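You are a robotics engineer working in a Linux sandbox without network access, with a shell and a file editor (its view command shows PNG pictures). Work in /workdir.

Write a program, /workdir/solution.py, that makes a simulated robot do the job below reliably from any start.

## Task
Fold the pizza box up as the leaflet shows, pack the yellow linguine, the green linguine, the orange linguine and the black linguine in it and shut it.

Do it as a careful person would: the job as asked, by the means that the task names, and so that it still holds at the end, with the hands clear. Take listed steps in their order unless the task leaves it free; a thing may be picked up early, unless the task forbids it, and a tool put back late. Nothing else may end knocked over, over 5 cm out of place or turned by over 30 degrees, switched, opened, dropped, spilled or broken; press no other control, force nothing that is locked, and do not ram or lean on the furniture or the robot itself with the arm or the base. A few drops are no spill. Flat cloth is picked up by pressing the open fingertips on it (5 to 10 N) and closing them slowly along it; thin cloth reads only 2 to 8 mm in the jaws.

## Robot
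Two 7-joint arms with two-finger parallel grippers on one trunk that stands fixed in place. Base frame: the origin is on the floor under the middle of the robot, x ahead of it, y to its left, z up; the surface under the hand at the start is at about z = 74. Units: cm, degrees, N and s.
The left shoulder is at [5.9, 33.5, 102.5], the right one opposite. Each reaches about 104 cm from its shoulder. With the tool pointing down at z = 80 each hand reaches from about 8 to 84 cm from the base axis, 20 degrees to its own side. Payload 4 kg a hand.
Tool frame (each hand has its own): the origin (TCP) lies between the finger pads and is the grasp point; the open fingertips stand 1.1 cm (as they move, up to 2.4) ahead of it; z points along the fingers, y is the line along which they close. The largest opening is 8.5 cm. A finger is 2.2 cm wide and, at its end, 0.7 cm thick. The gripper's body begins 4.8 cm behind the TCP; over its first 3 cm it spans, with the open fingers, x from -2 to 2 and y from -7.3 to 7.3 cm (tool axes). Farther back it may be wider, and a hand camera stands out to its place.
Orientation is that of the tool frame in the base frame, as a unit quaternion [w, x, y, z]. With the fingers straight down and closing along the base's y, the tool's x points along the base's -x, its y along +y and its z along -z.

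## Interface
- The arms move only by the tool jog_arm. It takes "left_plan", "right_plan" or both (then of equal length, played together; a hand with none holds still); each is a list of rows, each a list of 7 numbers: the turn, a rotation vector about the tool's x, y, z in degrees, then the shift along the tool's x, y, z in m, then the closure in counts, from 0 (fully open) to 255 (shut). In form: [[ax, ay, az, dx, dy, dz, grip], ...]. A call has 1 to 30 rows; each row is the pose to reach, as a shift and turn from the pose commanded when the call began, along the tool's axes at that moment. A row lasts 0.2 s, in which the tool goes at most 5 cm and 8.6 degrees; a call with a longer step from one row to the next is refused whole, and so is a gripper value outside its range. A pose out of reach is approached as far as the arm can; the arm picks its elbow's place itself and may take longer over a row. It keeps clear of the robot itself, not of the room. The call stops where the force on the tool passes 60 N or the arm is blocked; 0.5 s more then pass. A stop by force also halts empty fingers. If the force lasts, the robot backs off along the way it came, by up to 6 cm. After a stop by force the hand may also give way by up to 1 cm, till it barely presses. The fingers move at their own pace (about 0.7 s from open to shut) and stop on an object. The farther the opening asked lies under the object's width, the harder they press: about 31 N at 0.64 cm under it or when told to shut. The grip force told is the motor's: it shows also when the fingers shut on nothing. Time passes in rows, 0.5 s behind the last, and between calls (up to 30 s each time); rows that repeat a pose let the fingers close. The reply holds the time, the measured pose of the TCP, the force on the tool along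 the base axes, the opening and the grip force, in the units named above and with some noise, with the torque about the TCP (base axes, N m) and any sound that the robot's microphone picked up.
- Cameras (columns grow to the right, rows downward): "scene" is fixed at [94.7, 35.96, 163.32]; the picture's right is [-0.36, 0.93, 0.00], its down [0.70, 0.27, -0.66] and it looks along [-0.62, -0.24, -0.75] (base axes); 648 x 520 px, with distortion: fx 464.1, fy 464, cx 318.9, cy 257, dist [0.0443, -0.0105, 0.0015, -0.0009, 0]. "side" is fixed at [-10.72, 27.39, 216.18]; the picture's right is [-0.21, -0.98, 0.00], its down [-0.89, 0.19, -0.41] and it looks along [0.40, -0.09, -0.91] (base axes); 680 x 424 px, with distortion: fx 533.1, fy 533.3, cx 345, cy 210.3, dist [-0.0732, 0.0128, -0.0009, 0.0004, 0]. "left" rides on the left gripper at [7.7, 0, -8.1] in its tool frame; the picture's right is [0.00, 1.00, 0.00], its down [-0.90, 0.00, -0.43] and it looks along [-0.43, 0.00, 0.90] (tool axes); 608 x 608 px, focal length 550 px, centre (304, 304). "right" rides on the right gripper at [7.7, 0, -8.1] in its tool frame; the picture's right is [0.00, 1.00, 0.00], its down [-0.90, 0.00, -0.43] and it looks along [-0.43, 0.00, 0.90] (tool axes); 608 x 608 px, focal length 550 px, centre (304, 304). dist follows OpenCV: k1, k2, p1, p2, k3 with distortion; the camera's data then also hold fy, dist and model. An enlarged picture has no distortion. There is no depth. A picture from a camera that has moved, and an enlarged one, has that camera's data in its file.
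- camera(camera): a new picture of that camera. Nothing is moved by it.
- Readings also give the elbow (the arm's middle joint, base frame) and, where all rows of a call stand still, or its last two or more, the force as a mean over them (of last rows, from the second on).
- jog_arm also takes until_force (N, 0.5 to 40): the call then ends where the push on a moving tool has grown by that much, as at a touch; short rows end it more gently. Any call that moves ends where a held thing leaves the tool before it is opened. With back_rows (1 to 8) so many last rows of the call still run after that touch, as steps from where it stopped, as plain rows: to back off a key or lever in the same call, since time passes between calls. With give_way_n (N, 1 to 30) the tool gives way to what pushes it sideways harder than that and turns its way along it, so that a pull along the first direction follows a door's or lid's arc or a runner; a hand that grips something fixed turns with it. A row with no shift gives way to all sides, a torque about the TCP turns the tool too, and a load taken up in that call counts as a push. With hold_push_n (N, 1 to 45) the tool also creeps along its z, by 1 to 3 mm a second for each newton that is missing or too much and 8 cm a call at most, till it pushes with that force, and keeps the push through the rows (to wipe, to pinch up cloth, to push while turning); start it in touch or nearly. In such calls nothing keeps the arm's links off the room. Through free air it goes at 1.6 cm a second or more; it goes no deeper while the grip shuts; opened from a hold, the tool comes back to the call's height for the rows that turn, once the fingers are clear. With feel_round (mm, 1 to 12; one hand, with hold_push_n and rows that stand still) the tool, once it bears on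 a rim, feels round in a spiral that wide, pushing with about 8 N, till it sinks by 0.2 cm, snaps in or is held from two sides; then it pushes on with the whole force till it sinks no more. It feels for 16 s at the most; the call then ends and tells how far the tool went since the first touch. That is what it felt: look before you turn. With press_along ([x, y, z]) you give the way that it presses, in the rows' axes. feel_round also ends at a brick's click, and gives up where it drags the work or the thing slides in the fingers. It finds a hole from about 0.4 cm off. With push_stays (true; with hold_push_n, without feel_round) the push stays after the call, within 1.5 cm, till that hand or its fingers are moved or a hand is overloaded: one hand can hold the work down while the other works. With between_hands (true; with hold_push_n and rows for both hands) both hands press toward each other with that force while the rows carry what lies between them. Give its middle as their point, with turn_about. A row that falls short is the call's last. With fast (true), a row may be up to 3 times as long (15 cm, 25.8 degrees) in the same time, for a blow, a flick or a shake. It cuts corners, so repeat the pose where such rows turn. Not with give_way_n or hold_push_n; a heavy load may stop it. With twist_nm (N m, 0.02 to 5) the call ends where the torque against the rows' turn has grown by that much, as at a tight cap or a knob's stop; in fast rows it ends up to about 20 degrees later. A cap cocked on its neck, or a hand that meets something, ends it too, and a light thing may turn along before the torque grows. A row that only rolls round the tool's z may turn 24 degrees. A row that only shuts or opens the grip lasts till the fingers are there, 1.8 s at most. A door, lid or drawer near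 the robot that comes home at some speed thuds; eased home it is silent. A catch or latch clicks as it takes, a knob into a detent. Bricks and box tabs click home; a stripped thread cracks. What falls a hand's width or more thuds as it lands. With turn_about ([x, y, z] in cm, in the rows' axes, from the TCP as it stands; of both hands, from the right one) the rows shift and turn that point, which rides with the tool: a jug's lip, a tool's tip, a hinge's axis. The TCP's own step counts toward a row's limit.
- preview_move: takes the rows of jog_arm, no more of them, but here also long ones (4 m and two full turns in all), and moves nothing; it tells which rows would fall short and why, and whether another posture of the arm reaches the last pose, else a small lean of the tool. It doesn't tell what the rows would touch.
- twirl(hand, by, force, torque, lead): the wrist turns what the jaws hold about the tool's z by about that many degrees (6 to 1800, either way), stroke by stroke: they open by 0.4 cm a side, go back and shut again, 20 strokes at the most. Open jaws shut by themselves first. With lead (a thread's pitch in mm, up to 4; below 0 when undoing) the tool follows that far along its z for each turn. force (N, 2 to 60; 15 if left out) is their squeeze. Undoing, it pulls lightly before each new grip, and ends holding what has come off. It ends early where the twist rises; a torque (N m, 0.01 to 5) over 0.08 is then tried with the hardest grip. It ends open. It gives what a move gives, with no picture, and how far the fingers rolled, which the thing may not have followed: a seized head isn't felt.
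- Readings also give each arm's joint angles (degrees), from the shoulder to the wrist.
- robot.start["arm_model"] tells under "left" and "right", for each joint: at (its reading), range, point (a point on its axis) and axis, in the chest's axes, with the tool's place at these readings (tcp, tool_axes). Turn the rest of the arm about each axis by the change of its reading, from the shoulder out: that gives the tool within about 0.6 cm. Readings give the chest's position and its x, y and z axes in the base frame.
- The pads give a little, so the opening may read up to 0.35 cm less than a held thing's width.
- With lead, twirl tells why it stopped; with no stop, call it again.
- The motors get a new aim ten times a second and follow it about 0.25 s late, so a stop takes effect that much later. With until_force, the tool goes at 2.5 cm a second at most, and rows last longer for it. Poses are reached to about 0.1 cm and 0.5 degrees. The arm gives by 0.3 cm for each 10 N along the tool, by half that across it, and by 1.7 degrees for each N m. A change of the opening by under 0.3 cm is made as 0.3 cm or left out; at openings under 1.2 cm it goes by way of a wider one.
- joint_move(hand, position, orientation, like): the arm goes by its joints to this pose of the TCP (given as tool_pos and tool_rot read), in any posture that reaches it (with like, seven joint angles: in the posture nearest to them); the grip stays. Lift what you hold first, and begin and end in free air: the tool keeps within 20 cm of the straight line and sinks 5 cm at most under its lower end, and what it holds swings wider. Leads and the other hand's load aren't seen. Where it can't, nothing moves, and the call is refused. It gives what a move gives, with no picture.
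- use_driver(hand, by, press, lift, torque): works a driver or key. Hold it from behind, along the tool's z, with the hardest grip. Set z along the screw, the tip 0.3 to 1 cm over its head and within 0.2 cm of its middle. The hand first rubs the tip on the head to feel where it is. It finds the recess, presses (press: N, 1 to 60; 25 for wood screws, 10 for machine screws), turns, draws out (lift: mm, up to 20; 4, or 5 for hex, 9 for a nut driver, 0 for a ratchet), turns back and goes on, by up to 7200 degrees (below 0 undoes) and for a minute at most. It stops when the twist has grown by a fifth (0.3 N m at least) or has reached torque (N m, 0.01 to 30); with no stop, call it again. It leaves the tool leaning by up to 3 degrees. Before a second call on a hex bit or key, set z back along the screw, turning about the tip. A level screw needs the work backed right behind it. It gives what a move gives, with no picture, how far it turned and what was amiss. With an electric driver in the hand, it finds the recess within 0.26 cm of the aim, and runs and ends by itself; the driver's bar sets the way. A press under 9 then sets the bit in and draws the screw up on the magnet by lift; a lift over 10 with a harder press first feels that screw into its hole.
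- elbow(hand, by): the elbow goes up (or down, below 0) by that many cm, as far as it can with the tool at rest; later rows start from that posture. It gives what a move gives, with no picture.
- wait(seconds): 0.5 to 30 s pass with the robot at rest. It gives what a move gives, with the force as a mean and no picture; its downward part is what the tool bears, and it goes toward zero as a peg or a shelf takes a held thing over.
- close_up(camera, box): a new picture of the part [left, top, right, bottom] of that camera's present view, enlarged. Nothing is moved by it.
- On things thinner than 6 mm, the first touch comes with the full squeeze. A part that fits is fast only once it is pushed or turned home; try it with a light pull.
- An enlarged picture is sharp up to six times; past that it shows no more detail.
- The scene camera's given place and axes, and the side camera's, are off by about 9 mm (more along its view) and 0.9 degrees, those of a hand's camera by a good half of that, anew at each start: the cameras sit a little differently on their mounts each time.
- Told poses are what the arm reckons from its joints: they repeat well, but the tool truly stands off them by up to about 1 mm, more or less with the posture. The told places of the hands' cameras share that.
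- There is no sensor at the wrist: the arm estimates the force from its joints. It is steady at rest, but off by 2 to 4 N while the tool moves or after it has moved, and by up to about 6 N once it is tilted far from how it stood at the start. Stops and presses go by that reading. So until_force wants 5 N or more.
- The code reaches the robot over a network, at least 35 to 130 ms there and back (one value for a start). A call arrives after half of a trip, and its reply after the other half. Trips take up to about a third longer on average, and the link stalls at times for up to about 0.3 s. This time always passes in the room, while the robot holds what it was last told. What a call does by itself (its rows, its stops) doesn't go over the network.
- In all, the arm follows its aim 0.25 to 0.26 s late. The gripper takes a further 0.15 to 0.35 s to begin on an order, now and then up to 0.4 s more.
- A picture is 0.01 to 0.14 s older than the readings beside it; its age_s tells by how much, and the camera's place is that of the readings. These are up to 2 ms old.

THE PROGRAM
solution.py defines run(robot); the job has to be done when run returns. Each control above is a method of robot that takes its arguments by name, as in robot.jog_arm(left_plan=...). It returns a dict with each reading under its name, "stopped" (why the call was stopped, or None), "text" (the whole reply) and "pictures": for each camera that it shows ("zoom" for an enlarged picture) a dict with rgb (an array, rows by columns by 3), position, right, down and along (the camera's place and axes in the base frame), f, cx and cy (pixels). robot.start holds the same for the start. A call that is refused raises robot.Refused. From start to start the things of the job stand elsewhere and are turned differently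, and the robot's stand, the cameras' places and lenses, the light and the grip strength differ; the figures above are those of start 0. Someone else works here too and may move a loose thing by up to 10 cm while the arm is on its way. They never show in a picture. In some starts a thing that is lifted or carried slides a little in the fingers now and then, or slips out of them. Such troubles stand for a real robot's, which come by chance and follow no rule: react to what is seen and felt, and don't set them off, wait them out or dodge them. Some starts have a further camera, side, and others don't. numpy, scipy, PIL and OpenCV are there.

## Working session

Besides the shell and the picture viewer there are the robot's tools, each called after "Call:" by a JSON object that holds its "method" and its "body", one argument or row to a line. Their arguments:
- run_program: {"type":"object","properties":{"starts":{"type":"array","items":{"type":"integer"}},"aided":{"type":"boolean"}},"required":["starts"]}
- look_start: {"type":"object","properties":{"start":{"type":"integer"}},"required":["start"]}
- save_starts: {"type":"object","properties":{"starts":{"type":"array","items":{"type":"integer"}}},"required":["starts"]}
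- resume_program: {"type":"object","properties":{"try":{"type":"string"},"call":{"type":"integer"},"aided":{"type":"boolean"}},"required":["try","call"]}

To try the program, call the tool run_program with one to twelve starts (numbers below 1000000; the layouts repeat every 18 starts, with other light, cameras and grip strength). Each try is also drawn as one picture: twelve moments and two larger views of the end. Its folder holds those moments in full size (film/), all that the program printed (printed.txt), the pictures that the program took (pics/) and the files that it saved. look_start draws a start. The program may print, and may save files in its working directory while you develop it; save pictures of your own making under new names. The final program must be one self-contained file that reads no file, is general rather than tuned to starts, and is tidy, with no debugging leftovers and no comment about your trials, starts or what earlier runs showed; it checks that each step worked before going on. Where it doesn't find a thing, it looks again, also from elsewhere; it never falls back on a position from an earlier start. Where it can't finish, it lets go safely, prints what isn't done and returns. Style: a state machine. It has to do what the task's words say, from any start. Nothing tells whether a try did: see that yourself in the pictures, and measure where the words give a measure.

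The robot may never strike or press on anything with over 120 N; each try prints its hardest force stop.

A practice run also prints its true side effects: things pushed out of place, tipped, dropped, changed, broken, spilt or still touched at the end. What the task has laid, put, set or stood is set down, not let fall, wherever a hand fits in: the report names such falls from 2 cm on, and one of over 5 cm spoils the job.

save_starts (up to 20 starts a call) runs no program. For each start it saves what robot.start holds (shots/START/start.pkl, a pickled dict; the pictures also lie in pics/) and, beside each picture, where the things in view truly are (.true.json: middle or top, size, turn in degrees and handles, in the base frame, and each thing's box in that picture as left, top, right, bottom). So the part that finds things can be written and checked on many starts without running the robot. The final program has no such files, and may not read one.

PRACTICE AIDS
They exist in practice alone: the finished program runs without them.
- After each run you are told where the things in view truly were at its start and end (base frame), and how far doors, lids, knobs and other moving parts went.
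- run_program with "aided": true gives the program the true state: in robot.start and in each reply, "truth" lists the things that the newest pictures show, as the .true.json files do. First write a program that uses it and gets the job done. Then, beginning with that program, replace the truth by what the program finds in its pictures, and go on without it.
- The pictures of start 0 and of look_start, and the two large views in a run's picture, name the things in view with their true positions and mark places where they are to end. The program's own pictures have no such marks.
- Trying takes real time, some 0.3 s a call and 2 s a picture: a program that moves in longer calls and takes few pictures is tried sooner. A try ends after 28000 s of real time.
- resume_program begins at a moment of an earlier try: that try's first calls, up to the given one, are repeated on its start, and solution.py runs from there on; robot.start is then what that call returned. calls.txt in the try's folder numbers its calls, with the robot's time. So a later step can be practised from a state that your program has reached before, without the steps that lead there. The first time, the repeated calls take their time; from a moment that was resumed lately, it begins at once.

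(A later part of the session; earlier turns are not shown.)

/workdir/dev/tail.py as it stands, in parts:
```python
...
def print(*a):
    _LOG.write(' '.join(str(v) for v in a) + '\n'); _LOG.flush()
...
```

```bash
cd /workdir && cat src/10_geom.py src/40_arms.py; cat dev/m_real.py dev/tail.py dev/m_drop.py dev/build.sh dev/sum.sh
```

```text
"""Fold a pizza box from its flat blank, pack four nests of linguine in it and shut it.

Lengths are in cm and angles in degrees. The box frame has its origin on the table under the middle of the
box's floor, y toward the front wall and z up; "near" is its -x side and "far" its +x side.
"""
import re
from collections import Counter
from typing import NamedTuple

import cv2
import numpy as np
from scipy import ndimage
from scipy.spatial.transform import Rotation

X, Y, Z = np.eye(3)
HANDS = ('left', 'right')


def other_hand(hand):
    return HANDS[1 - HANDS.index(hand)]


def vec(*values):
    return np.array(values, float)


def heading(az):
    return vec(np.cos(np.radians(az)), np.sin(np.radians(az)), 0)


def azimuth(v):
    return float(np.degrees(np.arctan2(v[1], v[0])))


def wrap(angle):
    return (angle + 180) % 360 - 180


def turn(rotvec):
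    """The matrix of a rotation vector given in degrees."""
    return cv2.Rodrigues(np.radians(np.asarray(rotvec, float)))[0]


def rotvec(matrix):
    return np.degrees(Rotation.from_matrix(matrix).as_rotvec())


def unit(v):
    return v / np.maximum(np.linalg.norm(v, axis=-1, keepdims=True), 1e-9)


# ---------------------------------------------------------------------------------------------- the arms
# A pose is seven numbers: the TCP, the heading of the hand's camera (not wrapped, as the wrist cannot spin round),
# the lean of the wrist off the vertical (toward x and toward y), and the jaws' opening.

DOWN = np.diag([-1.0, 1.0, -1.0])
CAMERA_PLACE = vec(7.7, 0, -8.1)
CAMERA_PITCH = 25.5
WRIST = 31.0
WRIST_RANGE = (25.5, 71.0)
OPEN = 8.5


class Trouble(Exception):
    """A step cannot go on as planned."""


def leaning(lean):
    return turn(vec(-lean[1], lean[0], 0))


def tool_axes(pose):
    return leaning(pose[4:6]) @ turn(Z * (pose[3] - 180)) @ DOWN


def pose_of(position, axes, az, width):
    """The pose with these tool axes, and with the heading that is nearest to az."""
    lean = -unit(axes[:2, 2]) * np.degrees(np.arccos(np.clip(-axes[2, 2], -1, 1)))
    return vec(*position, az + wrap(azimuth(leaning(lean).T @ axes[:, 0]) - az), *lean, width)


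def finger_length(width):
    """How far the fingertips stand ahead of the TCP at this opening."""
    return 2.45 - 8.12 * (1 - np.sqrt(1 - ((width / 2 - 0.62) / 6.657) ** 2))


def moved(pose, shift):
    return pose + np.pad(np.asarray(shift, float), (0, 4))


def opened(pose, width):
    return np.append(pose[:6], width)


def backed(pose, by):
    return moved(pose, -by * tool_axes(pose)[:, 2])


def eye(place, az, pitch):
    """The pose that has the hand's camera at a place in the room, looking this far off the vertical."""
    pose = vec(0, 0, 0, az, *((pitch - CAMERA_PITCH) * heading(az)[:2]), OPEN)
    return moved(pose, place - tool_axes(pose) @ CAMERA_PLACE)


class Arms:
    """Both arms. `aim` holds the pose that each hand was last told."""

    def __init__(self, robot):
        self.robot = robot
        self.readings = dict(robot.start)
        self.clicks = 0
        self.aim, self.shoulder = {}, {}
        for hand in HANDS:
            model = robot.start['arm_model'][hand]
            self.shoulder[hand] = self.read('chest position') + np.array(model['point'][1]) @ self.read('chest axes')
            forearm = azimuth(self.read(hand + '_tool_pos') - self.read(hand + '_elbow'))
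            self.aim[hand] = vec(0, 0, 0, forearm + model['axis'][6][2] * model['at'][6], 0, 0, min(self.width(hand), OPEN))
            self.settle(hand)

    def call(self, control, **arguments):
        try:
            reply = getattr(self.robot, control)(**arguments)
        except self.robot.Refused as refusal:
            raise Trouble(f'{control} was refused: {refusal}') from refusal
        self.readings.update(reply)
        self.clicks += sum(line.count('click') for line in reply['text'].splitlines() if line.startswith('heard'))
        return reply

    def read(self, name):
        return np.array(self.readings[name], float)

    def width(self, hand):
        return float(self.readings[hand + '_grip_width'])

    def pose(self, hand):
        """The measured pose, with the opening that was asked."""
        axes = Rotation.from_quat(np.roll(self.read(hand + '_tool_rot'), -1)).as_matrix()
        return pose_of(self.read(hand + '_tool_pos'), axes, self.aim[hand][3], self.aim[hand][6])

    def settle(self, hand):
        """Count later moves from where the hand is; this is right only while it bears no load."""
        self.aim[hand] = self.pose(hand)

    def wait(self, seconds):
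        self.call('wait', seconds=seconds)

    def rows(self, hand, poses):
        origin, axes = self.aim[hand][:3], tool_axes(self.aim[hand])
        rows, spin = [], np.zeros(3)
        for pose in poses:
            short = rotvec(axes.T @ tool_axes(pose))
            spin = min(short, short - 360 * unit(short), key=lambda way: np.linalg.norm(way - spin))
            closure = int(np.clip(round(255 * (1 - pose[6] / OPEN)), 0, 255))
            rows.append([*spin.tolist(), *((pose[:3] - origin) @ axes / 100).tolist(), closure])
        return rows

    def path(self, hand, poses, stride=4.0, swing=8.0):
        """The rows that lead through the poses, none longer than stride or turning more than swing."""
        steps = []
        for a, b in zip([self.aim[hand], *poses], poses):
            count = max(np.linalg.norm(b[:3] - a[:3]) / stride, np.linalg.norm(b[3:6] - a[3:6]) / swing, 1)
            steps += [opened(a + (b - a) * t, b[6]) for t in np.linspace(0, 1, int(np.ceil(count - 1e-6)) + 1)[1:]]
        return steps

    def play(self, hand, poses, carrying=False, **options):
        """Play rows for a hand. Returns whether a touch ended them."""
        while poses:
            count = min(30, len(poses))
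            while count > 1 and max(abs(pose[3] - self.aim[hand][3]) for pose in poses[:count]) > 160:
                count -= 1
            reply = self.call('jog_arm', **{hand + '_plan': self.rows(hand, poses[:count])}, **options)
            stop = reply['stopped'] or ('a pose was out of reach' if 'out of reach' in reply['text'] else None)
            if not stop:
                self.aim[hand], poses = poses[count - 1], poses[count:]
                continue
            row = re.search(r'row (\d+)', reply['stopped'] or reply['text'])
            row = int(np.clip(int(row.group(1)), 1, count)) if row else count
            self.aim[hand] = poses[row - 1]
            self.settle(hand)
            if 'changed by as much' in stop:
                return True
            if carrying or 'held thing left' not in stop:
                raise Trouble(stop)
            poses = self.path(hand, poses[row - 1:], 4.9, 8.5)
        return False

    def stroke(self, hand, poses, stride=1.0, swing=4.0, **options):
        """Lead a hand through poses at which it may touch things."""
        return self.play(hand, self.path(hand, poses, stride, swing), **options)

    def travel(self, hand, poses):
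        """Lead a hand through poses in free air."""
        self.play(hand, self.path(hand, [self.within_reach(hand, pose) for pose in self.path(hand, poses)], 4.9, 8.5))
        self.settle(hand)

    def approach(self, hand, pose):
        """Go slowly to a pose that ought to be free."""
        if self.stroke(hand, [pose], 0.4, until_force=9):
            raise Trouble(f'something is in the way of the {hand} hand')

    def feel(self, hand, pose):
        """Set the fingertips down where the pose expects a surface. Returns how much higher it lies."""
        self.stroke(hand, [moved(pose, Z * -0.5)], 0.2, until_force=16)
        return self.pose(hand)[2] - pose[2]

    def jaws(self, hand, width, rows=4):
        self.play(hand, [opened(self.aim[hand], width)] * rows)

    def lean_on(self, hand, force):
        """Press straight down, less hard with a stretched arm, and keep pressing while the other hand works."""
        down = (-Z @ tool_axes(self.aim[hand])).tolist()
        force = min(force, 34 * (87 / np.linalg.norm((self.aim[hand][:3] - self.shoulder[hand])[:2])) ** 2)
        try:
            self.play(hand, [self.aim[hand]] * 8, hold_push_n=force, push_stays=True, press_along=down)
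        except Trouble:
            self.play(hand, [self.aim[hand]] * 8, hold_push_n=0.8 * force, push_stays=True, press_along=down)

    def lift(self, hand, by):
        """Take a hand off what it bears on."""
        self.settle(hand)
        start = self.aim[hand]
        self.stroke(hand, [moved(start, Z * 2.5)], 0.6)
        self.settle(hand)
        self.travel(hand, [moved(start, Z * by)])

    def raise_elbow(self, hand):
        """Undo the sideways drift of the elbow, which would bring it near the other arm."""
        if abs(self.read(hand + '_joint angles')[2]) > 20:
            self.call('elbow', hand=hand, by=20)
            self.settle(hand)

    def arm_span(self, hand, pose):
        return backed(pose, WRIST)[:3] - self.shoulder[hand]

    def shortfall(self, hand, poses):
        """By how much the wrist would have to leave the shell round the shoulder that it can reach."""
        spans = [np.linalg.norm(self.arm_span(hand, pose)) for pose in poses]
        return max(WRIST_RANGE[0] - min(spans), max(spans) - WRIST_RANGE[1], 0)

    def within_reach(self, hand, pose):
        """The pose, shifted level and as little as needed for the arm to reach it."""
        span = self.arm_span(hand, pose)
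        low, high = np.sqrt(np.maximum((vec(*WRIST_RANGE) + (-0.5, 0.5)) ** 2 - span[2] ** 2, 1))
        level = np.linalg.norm(span[:2])
        return moved(pose, span * (1, 1, 0) * (np.clip(level, low, high) / level - 1))

    def reaches(self, hand, poses):
        steps = [self.within_reach(hand, pose) for pose in self.path(hand, poses)]
        steps = [steps[k] for k in np.unique(np.linspace(0, len(steps) - 1, 30).round().astype(int))]
        return 'every row is in reach' in self.call('preview_move', **{hand + '_plan': self.rows(hand, steps)})['text']

    def choose(self, hand, make, variants):
        """The first variant for which the hand can go through all of the poses make(variant)."""
        short = [self.shortfall(hand, make(variant)) for variant in variants]
        for k in np.argsort(short, kind='stable')[:16]:
            if short[k] <= 0.5 and self.reaches(hand, make(variants[k])):
                return variants[k]
        raise Trouble(f'the {hand} hand does not reach its work')
FIRST, LAST = 'find', 'done'
class TheJob(DevJob):
    def read_box(s, views):
        s.sync(len(views)); P = s.box
        s.data[-1].update(guesses=s.guesses, n=len(views))
        F = best_fit(s.box, views, s.guesses); B = F.box
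        if F.sound: s.box = B
        o = f"{'look' if F.sound else 'UNSOUND'} {s.station} v{len(s.data) - 1} {F.found}/{F.expected} d{F.doubt:.3f} mv{B.gap(P):.1f} [" + ' '.join(f'{short(n)}={B.folds[n]:.0f}' for n in NAMES if abs(B.folds[n] - P.folds[n]) > 2.5) + ']'
        if AIDED:
            T = s.tb; at = vec(0, {'sides': -4, 'front': 8, 'lid': -23, 'tray': 0}[s.station], 0); e = T.local(B.world(at)) - at
            bad = [f'{short(n)} {B.folds[n]:.0f}/{s.true_folds[n]:.0f}' for n in NAMES if abs(B.folds[n] - s.true_folds[n]) > (6 if s.true_folds[n] > 60 else 12) and not (B.latched and s.true_folds['front wall'] > 85 and n in LATCHED) and not (B.lid_angle > 170 and n in ('back wall', 'flap'))]
            o += f" {'ERR' if max(abs(e[0]), abs(e[1])) > 0.45 or bad else 'e'} {e[0]:.2f} {e[1]:.2f} {B.yaw - T.yaw:.1f} {' '.join(bad)}"
        s.note(o)
        return F.sound
    def read_tray(s, views):
        super().read_tray(views); print('tray', f'lid {s.box.lid_angle:.0f}', {c[0]: np.round(p, 1).tolist() for c, p in s.in_tray.items()})


# ======================================================================== dev only
import pickle, traceback, builtins
_LOG = open('log.txt', 'w')
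def print(*a):
    _LOG.write(' '.join(str(v) for v in a) + '\n'); _LOG.flush()
TRUTH_NAME = {n: n.replace('far', 'left').replace('near', 'right').replace('wing', 'lid wing').replace('flap', 'lid flap') for n in NAMES}
short = lambda n: ''.join(w[0] for w in n.split()).upper() + 'g' * ('wing' in n)
class DevJob(Job):
    def __init__(s, robot):
        s.true_folds = dict.fromkeys(NAMES, 0.0); s.things = {}; s.seen = {}; s.data = []; s.count = 0; s.true_nests = []; s.tb = None
        if 'arm_model' not in robot.start or FIRST != 'find':
            robot.start['arm_model'] = {h: dict(point=[None, [5.9, 33.5 * g, 0]], axis=[[0, 0, -g]] * 7, at=robot.start[h + '_joint angles']) for h, g in (('left', 1), ('right', -1))}
        super().__init__(robot)
        call = s.arms.call
        def wrapped(control, **a):
            r = call(control, **a); s.count += 1
            if r.get('stopped') and 'changed by as much' not in r['stopped'] and ('held thing' not in r['stopped'] or s.state == 'pack'): print('  STOP', r['stopped'][:230])
            for ln in r['text'].split('\n'):
                if control == 'preview_move':
                    if 'every row' not in ln: print('  PREV', re.sub(r'row [\d, ]+\(', '(', ln)[:150])
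                elif ('reach' in ln and control != 'elbow') or ln.startswith('heard'): print('  TXT', ln[:230])
            if 'truth' in r: s.take(r['truth'])
            return r
        s.arms.call = wrapped
        if 'truth' in robot.start: s.take(robot.start['truth'])
    def take(s, truth):
        s.seen = {t['name'][10:] or 'floor': t for t in truth if t['name'].startswith('pizza box')}
        for n in NAMES[1:]:
            if TRUTH_NAME[n] in s.seen: s.true_folds[n] = s.seen[TRUTH_NAME[n]]['now']
        s.true_nests = [t['centre'] for t in truth if t['name'] == 'linguine'] or s.true_nests
        A, B = [], []
        flat = Box(0, 0, 0, 0, s.true_folds); R, t = flat.frames()
        if 'floor' in s.seen: A.append((0, 0)); B.append(s.seen['floor']['centre'][:2])
        for n, p in (('front wall', (0, 8.65)), ('back wall', (0, -8.62)), ('far side', (8.15, 0.03)), ('near side', (-8.15, 0.03)), ('lid', (0, -12.93)), ('flap', (0, -29.17))):
            if TRUTH_NAME[n] in s.seen and (n not in ('lid', 'flap') or abs(s.true_folds['back wall']) + abs(s.true_folds['lid']) < 1): A.append(p); B.append(s.seen[TRUTH_NAME[n]]['pivot'][:2])
        if len(A) >= 2 and np.ptp(np.array(A), axis=0).max() > 8:
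            A, B = np.array(A, float), np.array(B, float); a, b = A - A.mean(0), B - B.mean(0)
            yaw = np.degrees(np.arctan2((a[:, 0] * b[:, 1] - a[:, 1] * b[:, 0]).sum(), (a * b).sum()))
            s.tb = Box(*(B.mean(0) - turn(Z * yaw)[:2, :2] @ A.mean(0)), yaw, 74, s.true_folds)
    def folds_text(s, folds):
        return ' '.join(f"{short(n)}={v:.0f}" for n, v in folds.items() if abs(v) > 1.5 and abs(v - s.shown.get(n, 0)) > 1.5)
    shown = {}
    def note(s, tag, *hands):
        o = f"{tag} #{s.count} t={s.arms.readings['time']:.0f} " + s.folds_text(s.true_folds); s.shown = dict(s.true_folds)
        for h in hands:
            p = s.arms.pose(h); tip = s.box.local(p[:3] + tool_axes(p)[:, 2] * finger_length(s.arms.width(h)))
            o += f" |{h[0]} {np.round(tip, 1).tolist()} F{np.round(s.arms.read(h + '_contact_force') @ s.box.axes).astype(int).tolist()} w{s.arms.width(h)} f{s.arms.readings[h + '_finger_force']:.0f}".replace(', ', ',')
        print(o)
    def sync(s, n):
        if not AIDED: return
        for cam in ('scene', 'side'):
            if cam in s.arms.robot.start['pictures'] or cam == 'scene': s.arms.call('camera', camera=cam); break
        for d in s.data[-n:]: d['true'] = (s.tb.x, s.tb.y, s.tb.yaw, 74, dict(s.true_folds))
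    def view(s, hand):
        v = super().view(hand); pic = s.arms.readings['pictures'][hand]
        s.data.append(dict(pic=dict(pic, rgb=cv2.imencode('.png', pic['rgb'])[1]), hand=hand, w=s.arms.width(hand), tag=s.state, mount=s.mounts[hand].copy(),
                           prior=(s.box.x, s.box.y, s.box.yaw, s.box.z, dict(s.box.folds)), true=s.tb and (s.tb.x, s.tb.y, s.tb.yaw, 74, dict(s.true_folds)), nests=list(s.true_nests)))
        return v
    def resume(s):
        for cam in ('scene', 'left', 'right', 'scene'): s.arms.call('camera', camera=cam)
        s.true_folds.update(RESUME.get('folds', {}))
        s.box = Box(s.tb.x, s.tb.y, s.tb.yaw, 74, s.true_folds); s.holds.update(RESUME.get('holds', {}))
        for h, w in RESUME.get('widths', {}).items(): s.arms.aim[h][6] = w
        print('resume', np.round(s.arms.aim['left'], 1), np.round(s.arms.aim['right'], 1))
    def run(s):
        try:
            s.state = FIRST
            if FIRST != 'find': s.resume()
            while s.state != 'done' and s.state != LAST:
                print('==', s.state, f'#{s.count}', np.round([s.box.x, s.box.y, s.box.yaw], 1), )
                try: s.state = getattr(s, s.state)()
                except Trouble as e:
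                    print('TROUBLE', str(e)[:200], [f.name for f in traceback.extract_tb(e.__traceback__)][1:]); s.note('at', 'left', 'right')
                    print('   J', np.round(s.arms.read('left_joint angles')), np.round(s.arms.read('right_joint angles')))
                    s.state = 'recover'
                except GiveUp as e:
                    print('GIVEUP', e); s.state = 'finish'
        except Exception:
            print(''.join(l for l in traceback.format_exc().splitlines(True) if '^^' not in l)[-420:])
        finally:
            s.shown = {}; s.note('end')
            pickle.dump(s.data, open('looks.pkl', 'wb'))
def run(robot):
    global AIDED
    AIDED = 'truth' in robot.start
    np.set_printoptions(suppress=True, linewidth=200)
    TheJob(robot).run()
FIRST, LAST = 'pack', 'done'
RESUME = dict(folds={**LATCHED, 'near back ear': 84, 'far back ear': 83, 'near wing': 83, 'far wing': 83, 'flap': 77, 'back wall': 39}, widths={'left': 8.5, 'right': 0})
MOUNTS = {'left': vec(-0.07, -0.42, 0.52, -0.47, 0.35, -0.07), 'right': vec(-0.47, -0.22, 0.1, 0.23, -0.21, 0.51)}
DROPS = {'yellow': [(2, 8.3)], 'green': [(-3, 9.3)], 'orange': [(1, 0)], 'black': [(0, 6.5)]}
RealJob = TheJob
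class TheJob(RealJob):
    def resume(s):
        super().resume(); s.calibrated = True; s.work_place = s.box; s.mounts = MOUNTS; s.station = 'tray'
        s.arms.aim['right'][3] = 90 + wrap(s.arms.aim['right'][3] - 90)
        stroke = s.arms.stroke
        def faulty(hand, poses, *a, **k):
            if s.state == 'pack' and k.get('carrying') and len(poses) > 2 and DROPS.get(s.unpacked()[0]):
                at = DROPS[s.unpacked()[0]].pop(0)
                nest_at = poses[-1][:3] + tool_axes(poses[-1])[:, 2] * 1.2
                stroke(hand, [poses[0], moved(poses[-1], (s.box.world((*at, 0)) - nest_at) * (1, 1, 0) + Z * 0.7)], *a, **k)
                s.arms.jaws('left', 7, 2); s.arms.jaws('left', NEST_GRIP, 3); s.arms.wait(1)
                s.sync(1); s.arms.call('camera', camera='left'); print('DROPPED', at, [np.round(s.tb.local(c), 1).tolist() for c in s.true_nests])
                raise Trouble('injected drop')
            return stroke(hand, poses, *a, **k)
        s.arms.stroke = faulty
#!/bin/bash
cd /workdir; cat src/*.py > solution.py
if [ -n "$1" ]; then cat dev/tail.py >> solution.py; for m in "$@"; do cat dev/m_$m.py >> solution.py; done; fi
python3 -m py_compile solution.py && wc -l solution.py
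#!/bin/bash
# short digest of the last (or given) run: states and anomalies
cd /workdir; N=${1:-$(ls runs | tail -1 | cut -d_ -f1)}
for R in runs/${N}_*; do echo "#### $R $(grep '^==' $R/log.txt | awk '{print substr($2,1,2) ($2=="find"?"!":"")}' | uniq -c | awk '{printf "%s%s ", $2, $1}')"
grep -E 'TROUBLE|GIVEUP|UNSOUND|ERR|STOP|Error|File|^the |^end' $R/log.txt | cut -c1-${2:-170} | head -${3:-14}; done
```

```bash
cd /workdir && ls runs/062_start49; grep -n "" runs/062_start49/log.txt | sed -n 1,200p | cut -c1-220 | grep -n -A28 -B8 "in the way"
```

```text
calls.txt
film
film.png
log.txt
looks.pkl
pics
printed.txt
solution.py
43-43:== pack #146 [ 39.  -22.7   1.9]
44-44:tipped green [ 34.4 -11.6  75. ] 84 #152 t=1018 
45-45:gripped #156 t=1026  |l [-4.1,11.3,1.7] F[2,-2,1] w5.04 f6
46-46:low #158 t=1034  |l [-10.1,40.7,2.7] F[3,-2,0] w5.08 f6
47-47:== pack #160 [ 39.  -22.7   1.9]
48-48:green [28.9 18.7 75. ] [-0.1  0.1  0. ] #171 t=1046 
49-49:ground 0.06 #174 t=1054  |l [-8.7,41.8,2.0] F[0,-1,0] w7.63 f0
50-50:gripped #175 t=1056  |l [-8.7,41.8,1.4] F[0,-1,1] w5.08 f6
51:51:TROUBLE something is in the way of the green linguine ['pack', 'set_nest_down']
52-52:at #177 t=1062  |l [-3.2,-3.3,4.8] F[1,-1,1] w5.04 f9 |r [0.2,-37.9,22.1] F[0,0,0] w0.0 f31
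53-53:   J [ 56.  62. -19.  50.  18.  70. -28.] [-21.  22.  25.  92. -10.  68. -40.]
54-54:== recover #177 [ 39.  -22.7   1.9]
55-55:== find #182 [ 39.  -22.7   1.9]
56-56:survey 370/437 0.021 #194 t=1087 
57-57:look tray v39 298/362 d0.019 mv0.3 [] e -0.08 -0.18 -0.1  #203 t=1098 
58-58:tray lid 38 {'y': [3.3, -3.1, 0.3]}
59-59:== place #203 [ 42.  -36.    7.2]
60-60:slid #209 t=1115  |r [-8.1,-0.0,2.0] F[0,-2,-1] w0.29 f34
61-61:  PREV left hand would fall short: (row 2: the arm would meet the other arm; short by 3.6 cm and 0.0 degrees; no clear posture reaches the last pose from her
62-62:  PREV left hand would fall short: (row 2: the arm would meet the other arm; short by 2.1 cm and 3.0 degrees; no clear posture reaches the last pose from her
63-63:  PREV left hand would fall short: (row 2: the arm would meet the other arm; short by 2.3 cm and 6.0 degrees; no clear posture reaches the last pose from her
64-64:  PREV left hand would fall short: (row 2: the arm would meet the other arm; short by 2.2 cm and 7.0 degrees; no clear posture reaches the last pose from her
65-65:  PREV left hand would fall short: (row 4: the arm would meet the other arm; short by 0.8 cm and 3.0 degrees; no clear posture reaches the last pose from her
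66-66:  PREV left hand would fall short: (row 2: the arm would meet the other arm; short by 1.2 cm and 1.0 degrees; no clear posture reaches the last pose from her
67-67:TROUBLE the left hand does not reach its work ['place', 'look', 'view_from', 'choose']
68-68:at #220 t=1119  |l [4.0,2.2,24.2] F[2,-1,-1] w8.52 f0 |r [-8.0,-0.1,8.0] F[0,0,-1] w2.48 f0
69-69:   J [ 36.  35. -18.  76. -10.  48.  44.] [ 41.  16.  23. 136. -13.  29. -96.]
70-70:== recover #220 [ 39.1 -22.5   2.1]
71-71:== find #223 [ 39.1 -22.5   2.1]
72-72:survey 362/507 0.022 #237 t=1137 
73-73:look tray v46 329/360 d0.018 mv0.4 [] e -0.02 -0.13 0.1  #246 t=1146 
74-74:tray lid 37 {'y': [3.3, -3.1, 0.3]}
75-75:== pack #246 [ 39.2 -22.5   1.9]
76-76:green [28.5 18.7 75. ] [0.  0.1 0. ] #264 t=1163 
77-77:ground -0.13 #267 t=1170  |l [-9.3,41.6,2.0] F[1,-2,0] w7.63 f0
78-78:gripped #268 t=1172  |l [-9.3,41.5,1.3] F[1,-2,0] w5.08 f6
79-79:low #270 t=1180  |l [-3.2,-3.2,1.0] F[1,-2,1] w5.08 f6
```

```bash
cd /workdir && ls runs/062_start49/film; awk 'NR>=725 && NR<=740' runs/062_start49/calls.txt | cut -c1-200; grep -n "" runs/062_start49/log.txt | sed -n 28,46p | cut -c1-200
```

```text
00_835s.png
01_835s.png
02_864s.png
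03_938s.png
04_986s.png
05_1070s.png
06_1098s.png
07_1188s.png
08_1244s.png
09_1326s.png
10_1421s.png
11_1428s.png
725 1046.3 s jog_arm
726 1046.4 s camera
727 1049.7 s jog_arm
728 1052.4 s jog_arm
729 1054.1 s jog_arm
730 1056.0 s jog_arm
731 1060.8 s jog_arm
732 1062.1 s jog_arm
733 1066.7 s jog_arm
734 1069.7 s jog_arm
735 1071.7 s jog_arm
736 1073.3 s jog_arm
737 1074.7 s jog_arm
738 1074.8 s preview_move
739 1077.7 s jog_arm
740 1077.8 s camera
28:== pack #92 [ 39.1 -22.7   1.9]
29:green [29.5 10.5 75. ] [-1.   4.5  0. ] #101 t=960 
30:== pack #101 [ 39.1 -22.7   1.9]
31:green [28. 18. 75.] [0.  0.2 0. ] #110 t=968 
32:ground 0.05 #113 t=976  |l [-9.7,41.2,2.0] F[1,-2,0] w7.68 f0
33:gripped #114 t=978  |l [-9.7,41.2,1.4] F[1,-1,1] w5.16 f11
34:DROPPED (-3, 9.3) [[3.3, -3.4, 1.8], [-4.3, 11.1, 2.5], [-1.1, 43.7, 2.5], [0.6, 35.2, 2.5]]
35:TROUBLE injected drop ['pack', 'set_nest_down', 'faulty']
36:at #120 t=986  |l [-3.0,9.3,5.6] F[1,-1,0] w4.84 f0 |r [0.1,-38.0,22.0] F[1,0,0] w0.0 f29
37:   J [ 53.  46.  -8.  81.   8.  53. -20.] [-21.  22.  26.  92. -10.  68. -39.]
38:== recover #120 [ 39.1 -22.7   1.9]
39:== find #122 [ 39.1 -22.7   1.9]
40:survey 356/479 0.022 #136 t=1003 
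41:look tray v28 316/359 d0.018 mv0.4 [] e -0.09 -0.17 -0.1  #146 t=1014 
42:tray lid 40 {'y': [3.3, -3.2, 0.3]}
43:== pack #146 [ 39.  -22.7   1.9]
44:tipped green [ 34.4 -11.6  75. ] 84 #152 t=1018 
45:gripped #156 t=1026  |l [-4.1,11.3,1.7] F[2,-2,1] w5.04 f6
46:low #158 t=1034  |l [-10.1,40.7,2.7] F[3,-2,0] w5.08 f6
```

```bash
cd /workdir && cat src/20_blank.py src/35_nests.py
```

```text
# ---------------------------------------------------------------------------------------------- the blank

CARD = 0.3
WALL_HEIGHT = 4.6
CRACKED, UP = 10, 65
LATCHED = {'front wall': 89, 'wall top': 88, 'inner wall': 91, 'far side': 89, 'near side': 89, 'far front ear': 90, 'near front ear': 90}


class Panel:
    """A panel of the flat blank: it hangs on its parent by a crease through `crease`, and reaches out along `out`."""

    def __init__(self, parent, crease, out, outline):
        self.parent = parent
        self.crease = vec(*crease, CARD / 2)
        self.out = vec(*out, 0)
        self.axis = np.cross(self.out, Z)
        self.outline = np.array(outline, float)

    def mirrored(self, parent):
        return Panel(parent, self.crease[:2] * (-1, 1), self.out[:2] * (-1, 1), self.outline[::-1] * (-1, 1))


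def symmetric(half):
    return half + [(-x, y) for x, y in half[::-1]]


def make_panels():
    side = Panel('floor', (8.15, 0), (1, 0), [(8.15, -8.3), (12.4, -8.3), (12.4, 8.35), (8.15, 8.35)])
    front_ear = Panel('far side', (0, 8.35), (0, 1), [(8.42, 8.35), (12.2, 8.35), (12.2, 11.95), (11.25, 13.87), (8.42, 13.87)])
    back_ear = Panel('far side', (0, -8.3), (0, -1), [(8.42, -13.32), (11.25, -13.32), (12.2, -11.4), (12.2, -8.3), (8.42, -8.3)])
    wing = Panel('lid', (7.7, 0), (1, 0), [(7.7, -28.45), (11.2, -27.15), (11.2, -17.4), (10.55, -16.05), (9.85, -15.0), (9.0, -14.1), (8.2, -13.6), (7.7, -13.55)])
    return {
        'floor': Panel(None, (0, 0), (0, 1), symmetric([(8.15, -8.6), (8.15, 8.65)])),
        'far side': side,
        'near side': side.mirrored('floor'),
        'far front ear': front_ear,
        'near front ear': front_ear.mirrored('near side'),
        'far back ear': back_ear,
        'near back ear': back_ear.mirrored('near side'),
        'front wall': Panel('floor', (0, 8.65), (0, 1), symmetric([(8.3, 8.65), (8.3, 13.0)])),
        'wall top': Panel('front wall', (0, 13.0), (0, 1), symmetric([(7.85, 13.0), (7.85, 13.7)])),
        'inner wall': Panel('wall top', (0, 13.7), (0, 1),
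                            symmetric([(7.85, 13.7), (7.58, 17.7), (6.25, 17.7), (6.05, 18.0), (2.9, 18.0), (2.7, 17.7)])),
        'back wall': Panel('floor', (0, -8.6), (0, -1), symmetric([(8.15, -12.92), (8.15, -8.6)])),
        'lid': Panel('back wall', (0, -12.92), (0, -1), symmetric([(7.7, -29.15), (7.7, -12.92)])),
        'far wing': wing,
        'near wing': wing.mirrored('lid'),
        'flap': Panel('lid', (0, -29.15), (0, -1), symmetric([(6.1, -32.6), (7.2, -29.15)])),
    }


PANELS = make_panels()
NAMES = list(PANELS)
GRID, GRID_CORNER = 20, vec(-14, -35)


def make_labels():
    """A map of the flat blank that holds each panel's number, and -1 beside the blank."""
    labels = np.full((55 * GRID, 28 * GRID), -1, np.int32)
    for k, panel in enumerate(PANELS.values()):
        cv2.fillPoly(labels, [np.round(((panel.outline - GRID_CORNER) * GRID - 0.5) * 16).astype(np.int32)], k, shift=4)
    return labels


LABELS = make_labels()


def label_at(points):
    cell = np.clip(((points[..., :2] - GRID_CORNER) * GRID), 0, (LABELS.shape[1] - 1, LABELS.shape[0] - 1)).astype(int)
    return LABELS[cell[..., 1], cell[..., 0]]


def make_rim(spacing=0.4):
    """Points along the panels' edges: the panel's number, the place, the direction that leads off the panel, and the
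    number of the panel whose crease the point lies on (-1 on a cut edge)."""
    points = []
    for k, panel in enumerate(PANELS.values()):
        for a, b in zip(panel.outline, np.roll(panel.outline, -1, axis=0)):
            length = np.linalg.norm(b - a)
            along = (b - a) / length
            off = vec(along[1], -along[0])
            count = int(length / spacing)
            for s in (np.arange(count) - (count - 1) / 2) * spacing + length / 2:
                neighbour = label_at(a + along * s + off * 0.08)
                crease = max(k, neighbour) if neighbour >= 0 else -1
                points.append((k, [*(a + along * s + off * (crease >= 0) * CARD / 2), CARD / 2], [*off, 0], crease))
    return map(np.array, zip(*points))


RIM_OWNER, RIM_PLACE, RIM_OUT, RIM_CREASE = make_rim()


class Box:
    """Where the box stands (x, y, yaw, on a table at height z) and how far each panel is folded."""

    def __init__(self, x, y, yaw, z, folds=None):
        self.x, self.y, self.yaw, self.z = float(x), float(y), float(yaw), float(z)
        self.folds = dict.fromkeys(NAMES, 0.0) if folds is None else dict(folds)
        self.origin = vec(x, y, z)
        self.axes = turn(Z * yaw)

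    def shifted(self, dx=0.0, dy=0.0, dyaw=0.0):
        return Box(self.x + dx, self.y + dy, self.yaw + dyaw, self.z, self.folds)

    def folded(self, folds):
        return Box(self.x, self.y, self.yaw, self.z, {**self.folds, **folds})

    def world(self, point):
        return self.origin + np.asarray(point, float) @ self.axes.T

    def local(self, point):
        return (np.asarray(point, float) - self.origin) @ self.axes

    def gap(self, other):
        """How far the ends of the blank lie from those of the other."""
        ends = [(0, 15, 0), (0, -30, 0)]
        return float(np.linalg.norm((self.world(ends) - other.world(ends))[:, :2], axis=1).max())

    @property
    def latched(self):
        return self.folds['front wall'] > 80 and self.folds['wall top'] > UP

    @property
    def lid_angle(self):
        """How far the lid has come over: 180 when it lies level on the tray."""
        return self.folds['back wall'] + self.folds['lid']

    def frames(self):
        """For each panel, the rotation and the shift that take it from the flat blank to the room."""
        frames = {}
        for name, panel in PANELS.items():
            R, t = frames.get(panel.parent, (self.axes, self.origin))
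            fold = turn(panel.axis * self.folds[name])
            frames[name] = R @ fold, t + R @ (panel.crease - fold @ panel.crease)
        return np.array([R for R, _ in frames.values()]), np.array([t for _, t in frames.values()])


# ---------------------------------------------------------------------------------------------- seeing the nests

NEST_RADIUS, RING_HEIGHT = 2.65, 2.25
# The logarithms of green over red and of blue over green, in the order in which the linguine is packed.
COLOURS = {'yellow': (-0.37, -1.12), 'green': (0.25, -0.83), 'orange': (-1.04, -0.75), 'black': (-0.1, -0.06)}
# The same for a nest's rim, which is paler than its shaded inside.
RIM_COLOURS = {'yellow': (-0.17, -0.9), 'green': (0.2, -0.78), 'orange': (-0.6, -0.98), 'black': (-0.08, -0.03)}


class Strands:
    """A view laid out finely at the height of the nests, with the direction of the strands in it."""
    OFFSETS = np.tensordot((1, 1j), np.indices((91, 91)) - 45, 1) * 0.1

    def __init__(self, view, z):
        corners = view.at_height(vec(*view.tint.shape[::-1]) * [(0, 0), (0, 1), (1, 0), (1, 1)], z + RING_HEIGHT)[:, :2]
        corners = np.clip(corners, view.position[:2] - 45, view.position[:2] + 45)
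        self.chart = Chart(*zip(corners.min(axis=0), corners.max(axis=0)), z, 0.1)
        (self.light, self.shown), (self.rgb, _) = (self.chart.lay(view, image, RING_HEIGHT) for image in (view.light, view.rgb))
        gx, gy = np.gradient(ndimage.gaussian_filter(self.light, 0.7))
        self.grain = np.array([gx ** 2 - gy ** 2, 2 * gx * gy]) * self.shown / (gx ** 2 + gy ** 2 + 0.04 ** 2)

    def mean(self, image, low, high, factor=1.0):
        """The mean of an image over a ring round each cell."""
        band = (np.abs(self.OFFSETS) >= low) & (np.abs(self.OFFSETS) < high)
        return self.chart.correlate(image, band * factor / band.sum())

    def circling(self, low, high):
        twice = 2 * np.angle(self.OFFSETS)
        return np.maximum(self.mean(self.grain[0], low, high, np.cos(twice)) + self.mean(self.grain[1], low, high, np.sin(twice)), 0)

    def disc(self, cell, radius):
        return (np.hypot(self.chart.x - self.chart.x[cell], self.chart.y - self.chart.y[cell]) < radius) & self.shown


def find_nests(view, z):
    """For each colour that a view shows, the middle of the nest's underside, taken to lie at height z.

    A nest is a disc, darker than its ground and darkest in the middle, whose strands all circle that middle.
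    """
    strands = Strands(view, z)
    mean, light, shown = strands.mean, strands.light, strands.shown
    rings = np.sqrt(strands.circling(0.6, 1.7) * strands.circling(1.7, 2.9))
    dark = mean(light * shown, 3.2, 4.4) / np.maximum(mean(shown, 3.2, 4.4), 0.1) - mean(light, 0, 2.4)
    core = mean(light, 0, 0.9) - mean(light, 1.2, 2.3)
    likeness = rings + 0.1 * np.clip(dark, 0, 2) - 0.3 * np.maximum(core, 0)
    peaks = (rings == ndimage.maximum_filter(rings, 41)) & (likeness > 0.41) & (mean(shown, 0, 2.4) > 0.7)
    nests = {}
    for cell in sorted(map(tuple, np.argwhere(peaks)), key=likeness.__getitem__):
        hue = np.diff(np.log(strands.rgb[strands.disc(cell, 2.2)].mean(axis=0) + 4))
        miss, colour = min((np.linalg.norm(hue - typical), colour) for colour, typical in COLOURS.items())
        if miss < 0.6 and (colour != 'black' or dark[cell] > 0.9):
            nests[colour] = vec(strands.chart.x[cell], strands.chart.y[cell], z)
    return nests


def locate_nests(views, z):
    """The nests that both of two views from the same height show. They stand at height z unless they are seen well above it."""
    first, second = (find_nests(view, z) for view in views)
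    baseline, midway = (views[1].position - views[0].position)[:2], (views[0].position + views[1].position) / 2
    nests = {}
    for colour in first.keys() & second.keys():
        middle = (first[colour] + second[colour]) / 2
        shift = max((first[colour] - second[colour])[:2] @ baseline / max(baseline @ baseline, 9), 0)
        rise = (midway - middle - Z * RING_HEIGHT) * shift / (1 + shift)
        nests[colour] = middle + rise if rise[2] > 1.8 else middle
    return nests


def find_tipped_nest(view, z, colour, others):
    """Where a nest of this colour stands on its rim, and the heading of its axis; None if the view shows none.

    From above, such a nest is an oblong patch of parallel strands that is unlike its ground on nearly all sides.
    """
    strands = Strands(view, z)
    chart, mean = strands.chart, strands.mean
    logs = np.log(cv2.GaussianBlur(strands.rgb, (0, 0), 2) + 4)
    look = np.dstack([np.diff(logs), 0.5 * logs.mean(axis=2) * (colour == 'black')])
    inner = mean(look, 0, 1.3)
    unlike = np.sort([np.linalg.norm(inner - np.roll(look, (38 * heading(az)[:2]).astype(int), (0, 1)), axis=2)
                      for az in range(0, 360, 30)], axis=0)[3]
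    grain = mean(strands.grain[0], 0, 1.8) + 1j * mean(strands.grain[1], 0, 1.8)
    likeness = np.tanh(unlike / 0.4) * np.abs(grain) * (mean(strands.shown, 0, 3) > 0.9) * (inner[..., 2] < 2.15)
    likeness *= np.linalg.norm((inner[..., :2] - RIM_COLOURS[colour]) * (2, 1), axis=2) < 0.42
    peaks = (likeness == ndimage.maximum_filter(likeness, 41)) & (likeness > 0.2)
    for cell in sorted(map(tuple, np.argwhere(peaks)), key=likeness.__getitem__, reverse=True):
        alike = (np.linalg.norm(look - inner[cell], axis=2) < 0.6 * unlike[cell]) & strands.disc(cell, 5)
        patches = ndimage.label(ndimage.binary_opening(ndimage.binary_closing(alike, iterations=4), iterations=5))[0]
        points = np.array([chart.x[patches == patches[cell]], chart.y[patches == patches[cell]]])
        width, length = 3.7 * np.sqrt(np.linalg.eigvalsh(np.cov(points)))
        middle = vec(*points.mean(axis=1), z)
        if width > 2.6 and 3.9 < length < 6.6 and all(np.linalg.norm((middle - other)[:2]) > 3 for other in others):
            return middle, np.angle(grain[cell], deg=True) / 2
    return None
```

```bash
cd /workdir && python3 -c "
from PIL import Image
a=Image.open('runs/062_start49/film/05_1070s.png'); print(a.size)
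b=Image.open('runs/062_start49/film/04_986s.png')
m=Image.new('RGB',(a.size[0]*2,a.size[1])); m.paste(b,(0,0)); m.paste(a,(a.size[0],0)); m.save('m.jpg',quality=85)"; ls runs/062_start49/pics | wc -l; ls runs/062_start49/pics | sed -n 1,5p
```

```text
(640, 400)
210
1002_left.json
1002_left.png
1005_right.json
1005_right.png
1008_right.json
```

View /workdir/m.jpg

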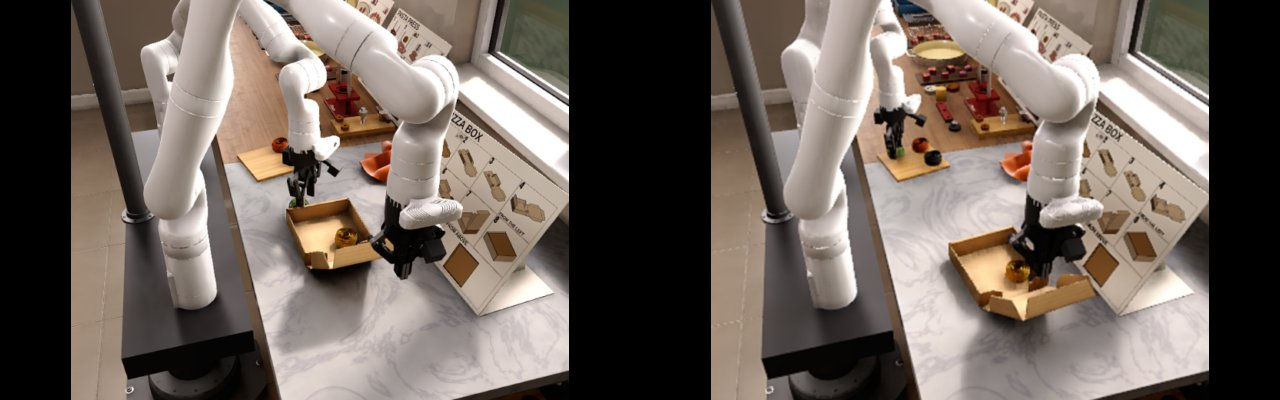

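```bash
cd /workdir && for r in runs/05[89]_* runs/06[02]_*; do echo -n "$r: "; grep -E '^low|^TROUBLE.*(held|way)' $r/log.txt | sed -E 's/low #[0-9]+ t=[0-9]+.*\|l \[[^,]*,[^,]*,([^]]*)\].* w([0-9.]+).*/\1(\2)/; s/TROUBLE (.{14}).*/<\1>/' | tr '\n' ' '; echo; done; grep -h -E "held thing" runs/05[89]_*/log.txt | cut -c1-260 | head; grep -h -A1 "TROUBLE.*held" runs/05[89]_*/log.txt | grep ^at | cut -c1-150
```

```text
runs/058_start40: 1.2(5.14) 1.0(5.04) 1.0(5.14) 0.9(5.11) <something is i> <something is i> <something is i> <something is i> 
runs/058_start44: 0.8(5.09) 0.9(5.21) 1.0(5.21) 0.9(5.21) 
runs/058_start45: 1.4(5.15) 0.9(5.24) 1.1(5.08) 1.0(5.21) 
runs/058_start47: 1.2(5.2) 0.8(5.2) 0.9(5.03) 1.1(5.12) 
runs/058_start48: 1.0(5.12) 0.9(5.07) 1.0(5.21) 0.8(5.07) 
runs/058_start49: 
runs/059_start40: 1.2(5.11) 0.9(5.04) 0.8(5.21) 0.8(5.08) 
runs/059_start49: 1.1(5.21) 1.1(5.12) 0.8(5.16) <stopped in row> 1.7(5.08) 
runs/059_start50: 1.2(5.17) 1.0(5.2) 0.9(5.2) 0.8(5.2) 
runs/059_start51: 1.3(5.13) 1.2(5.13) <stopped in row> 2.0(5.04) 0.9(5.13) 
runs/059_start52: 1.1(5.13) 1.2(5.17) 1.0(5.13) 0.7(5.13) 
runs/059_start53: 1.0(5.2) 0.9(5.12) 1.0(5.12) 0.9(5.12) 
runs/060_start49: 1.1(5.16) 
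runs/062_start49: 3.2(5.21) 1.0(5.16) 2.7(5.08) <something is i> 1.0(5.08) 2.8(5.04) 0.7(5.21) 
  STOP stopped in row 10 (left hand): the held thing left the tool; the commanded pose is now the measured one
TROUBLE stopped in row 10 (left hand): the held thing left the tool; the commanded pose is now the measured one ['pack', 'stroke', 'play']
  STOP stopped in row 15 (left hand): the held thing left the tool; the commanded pose is now the measured one
TROUBLE stopped in row 15 (left hand): the held thing left the tool; the commanded pose is now the measured one ['pack', 'stroke', 'play']
at #645 t=950  |l [-4.6,22.8,6.0] F[1,-1,0] w4.8 f0 |r [-0.1,-34.9,20.5] F[-1,1,0] w0.0 f31
at #587 t=898  |l [7.0,15.5,6.1] F[-1,-1,0] w4.83 f0 |r [-0.1,-35.0,20.5] F[3,0,1] w0.0 f32
```

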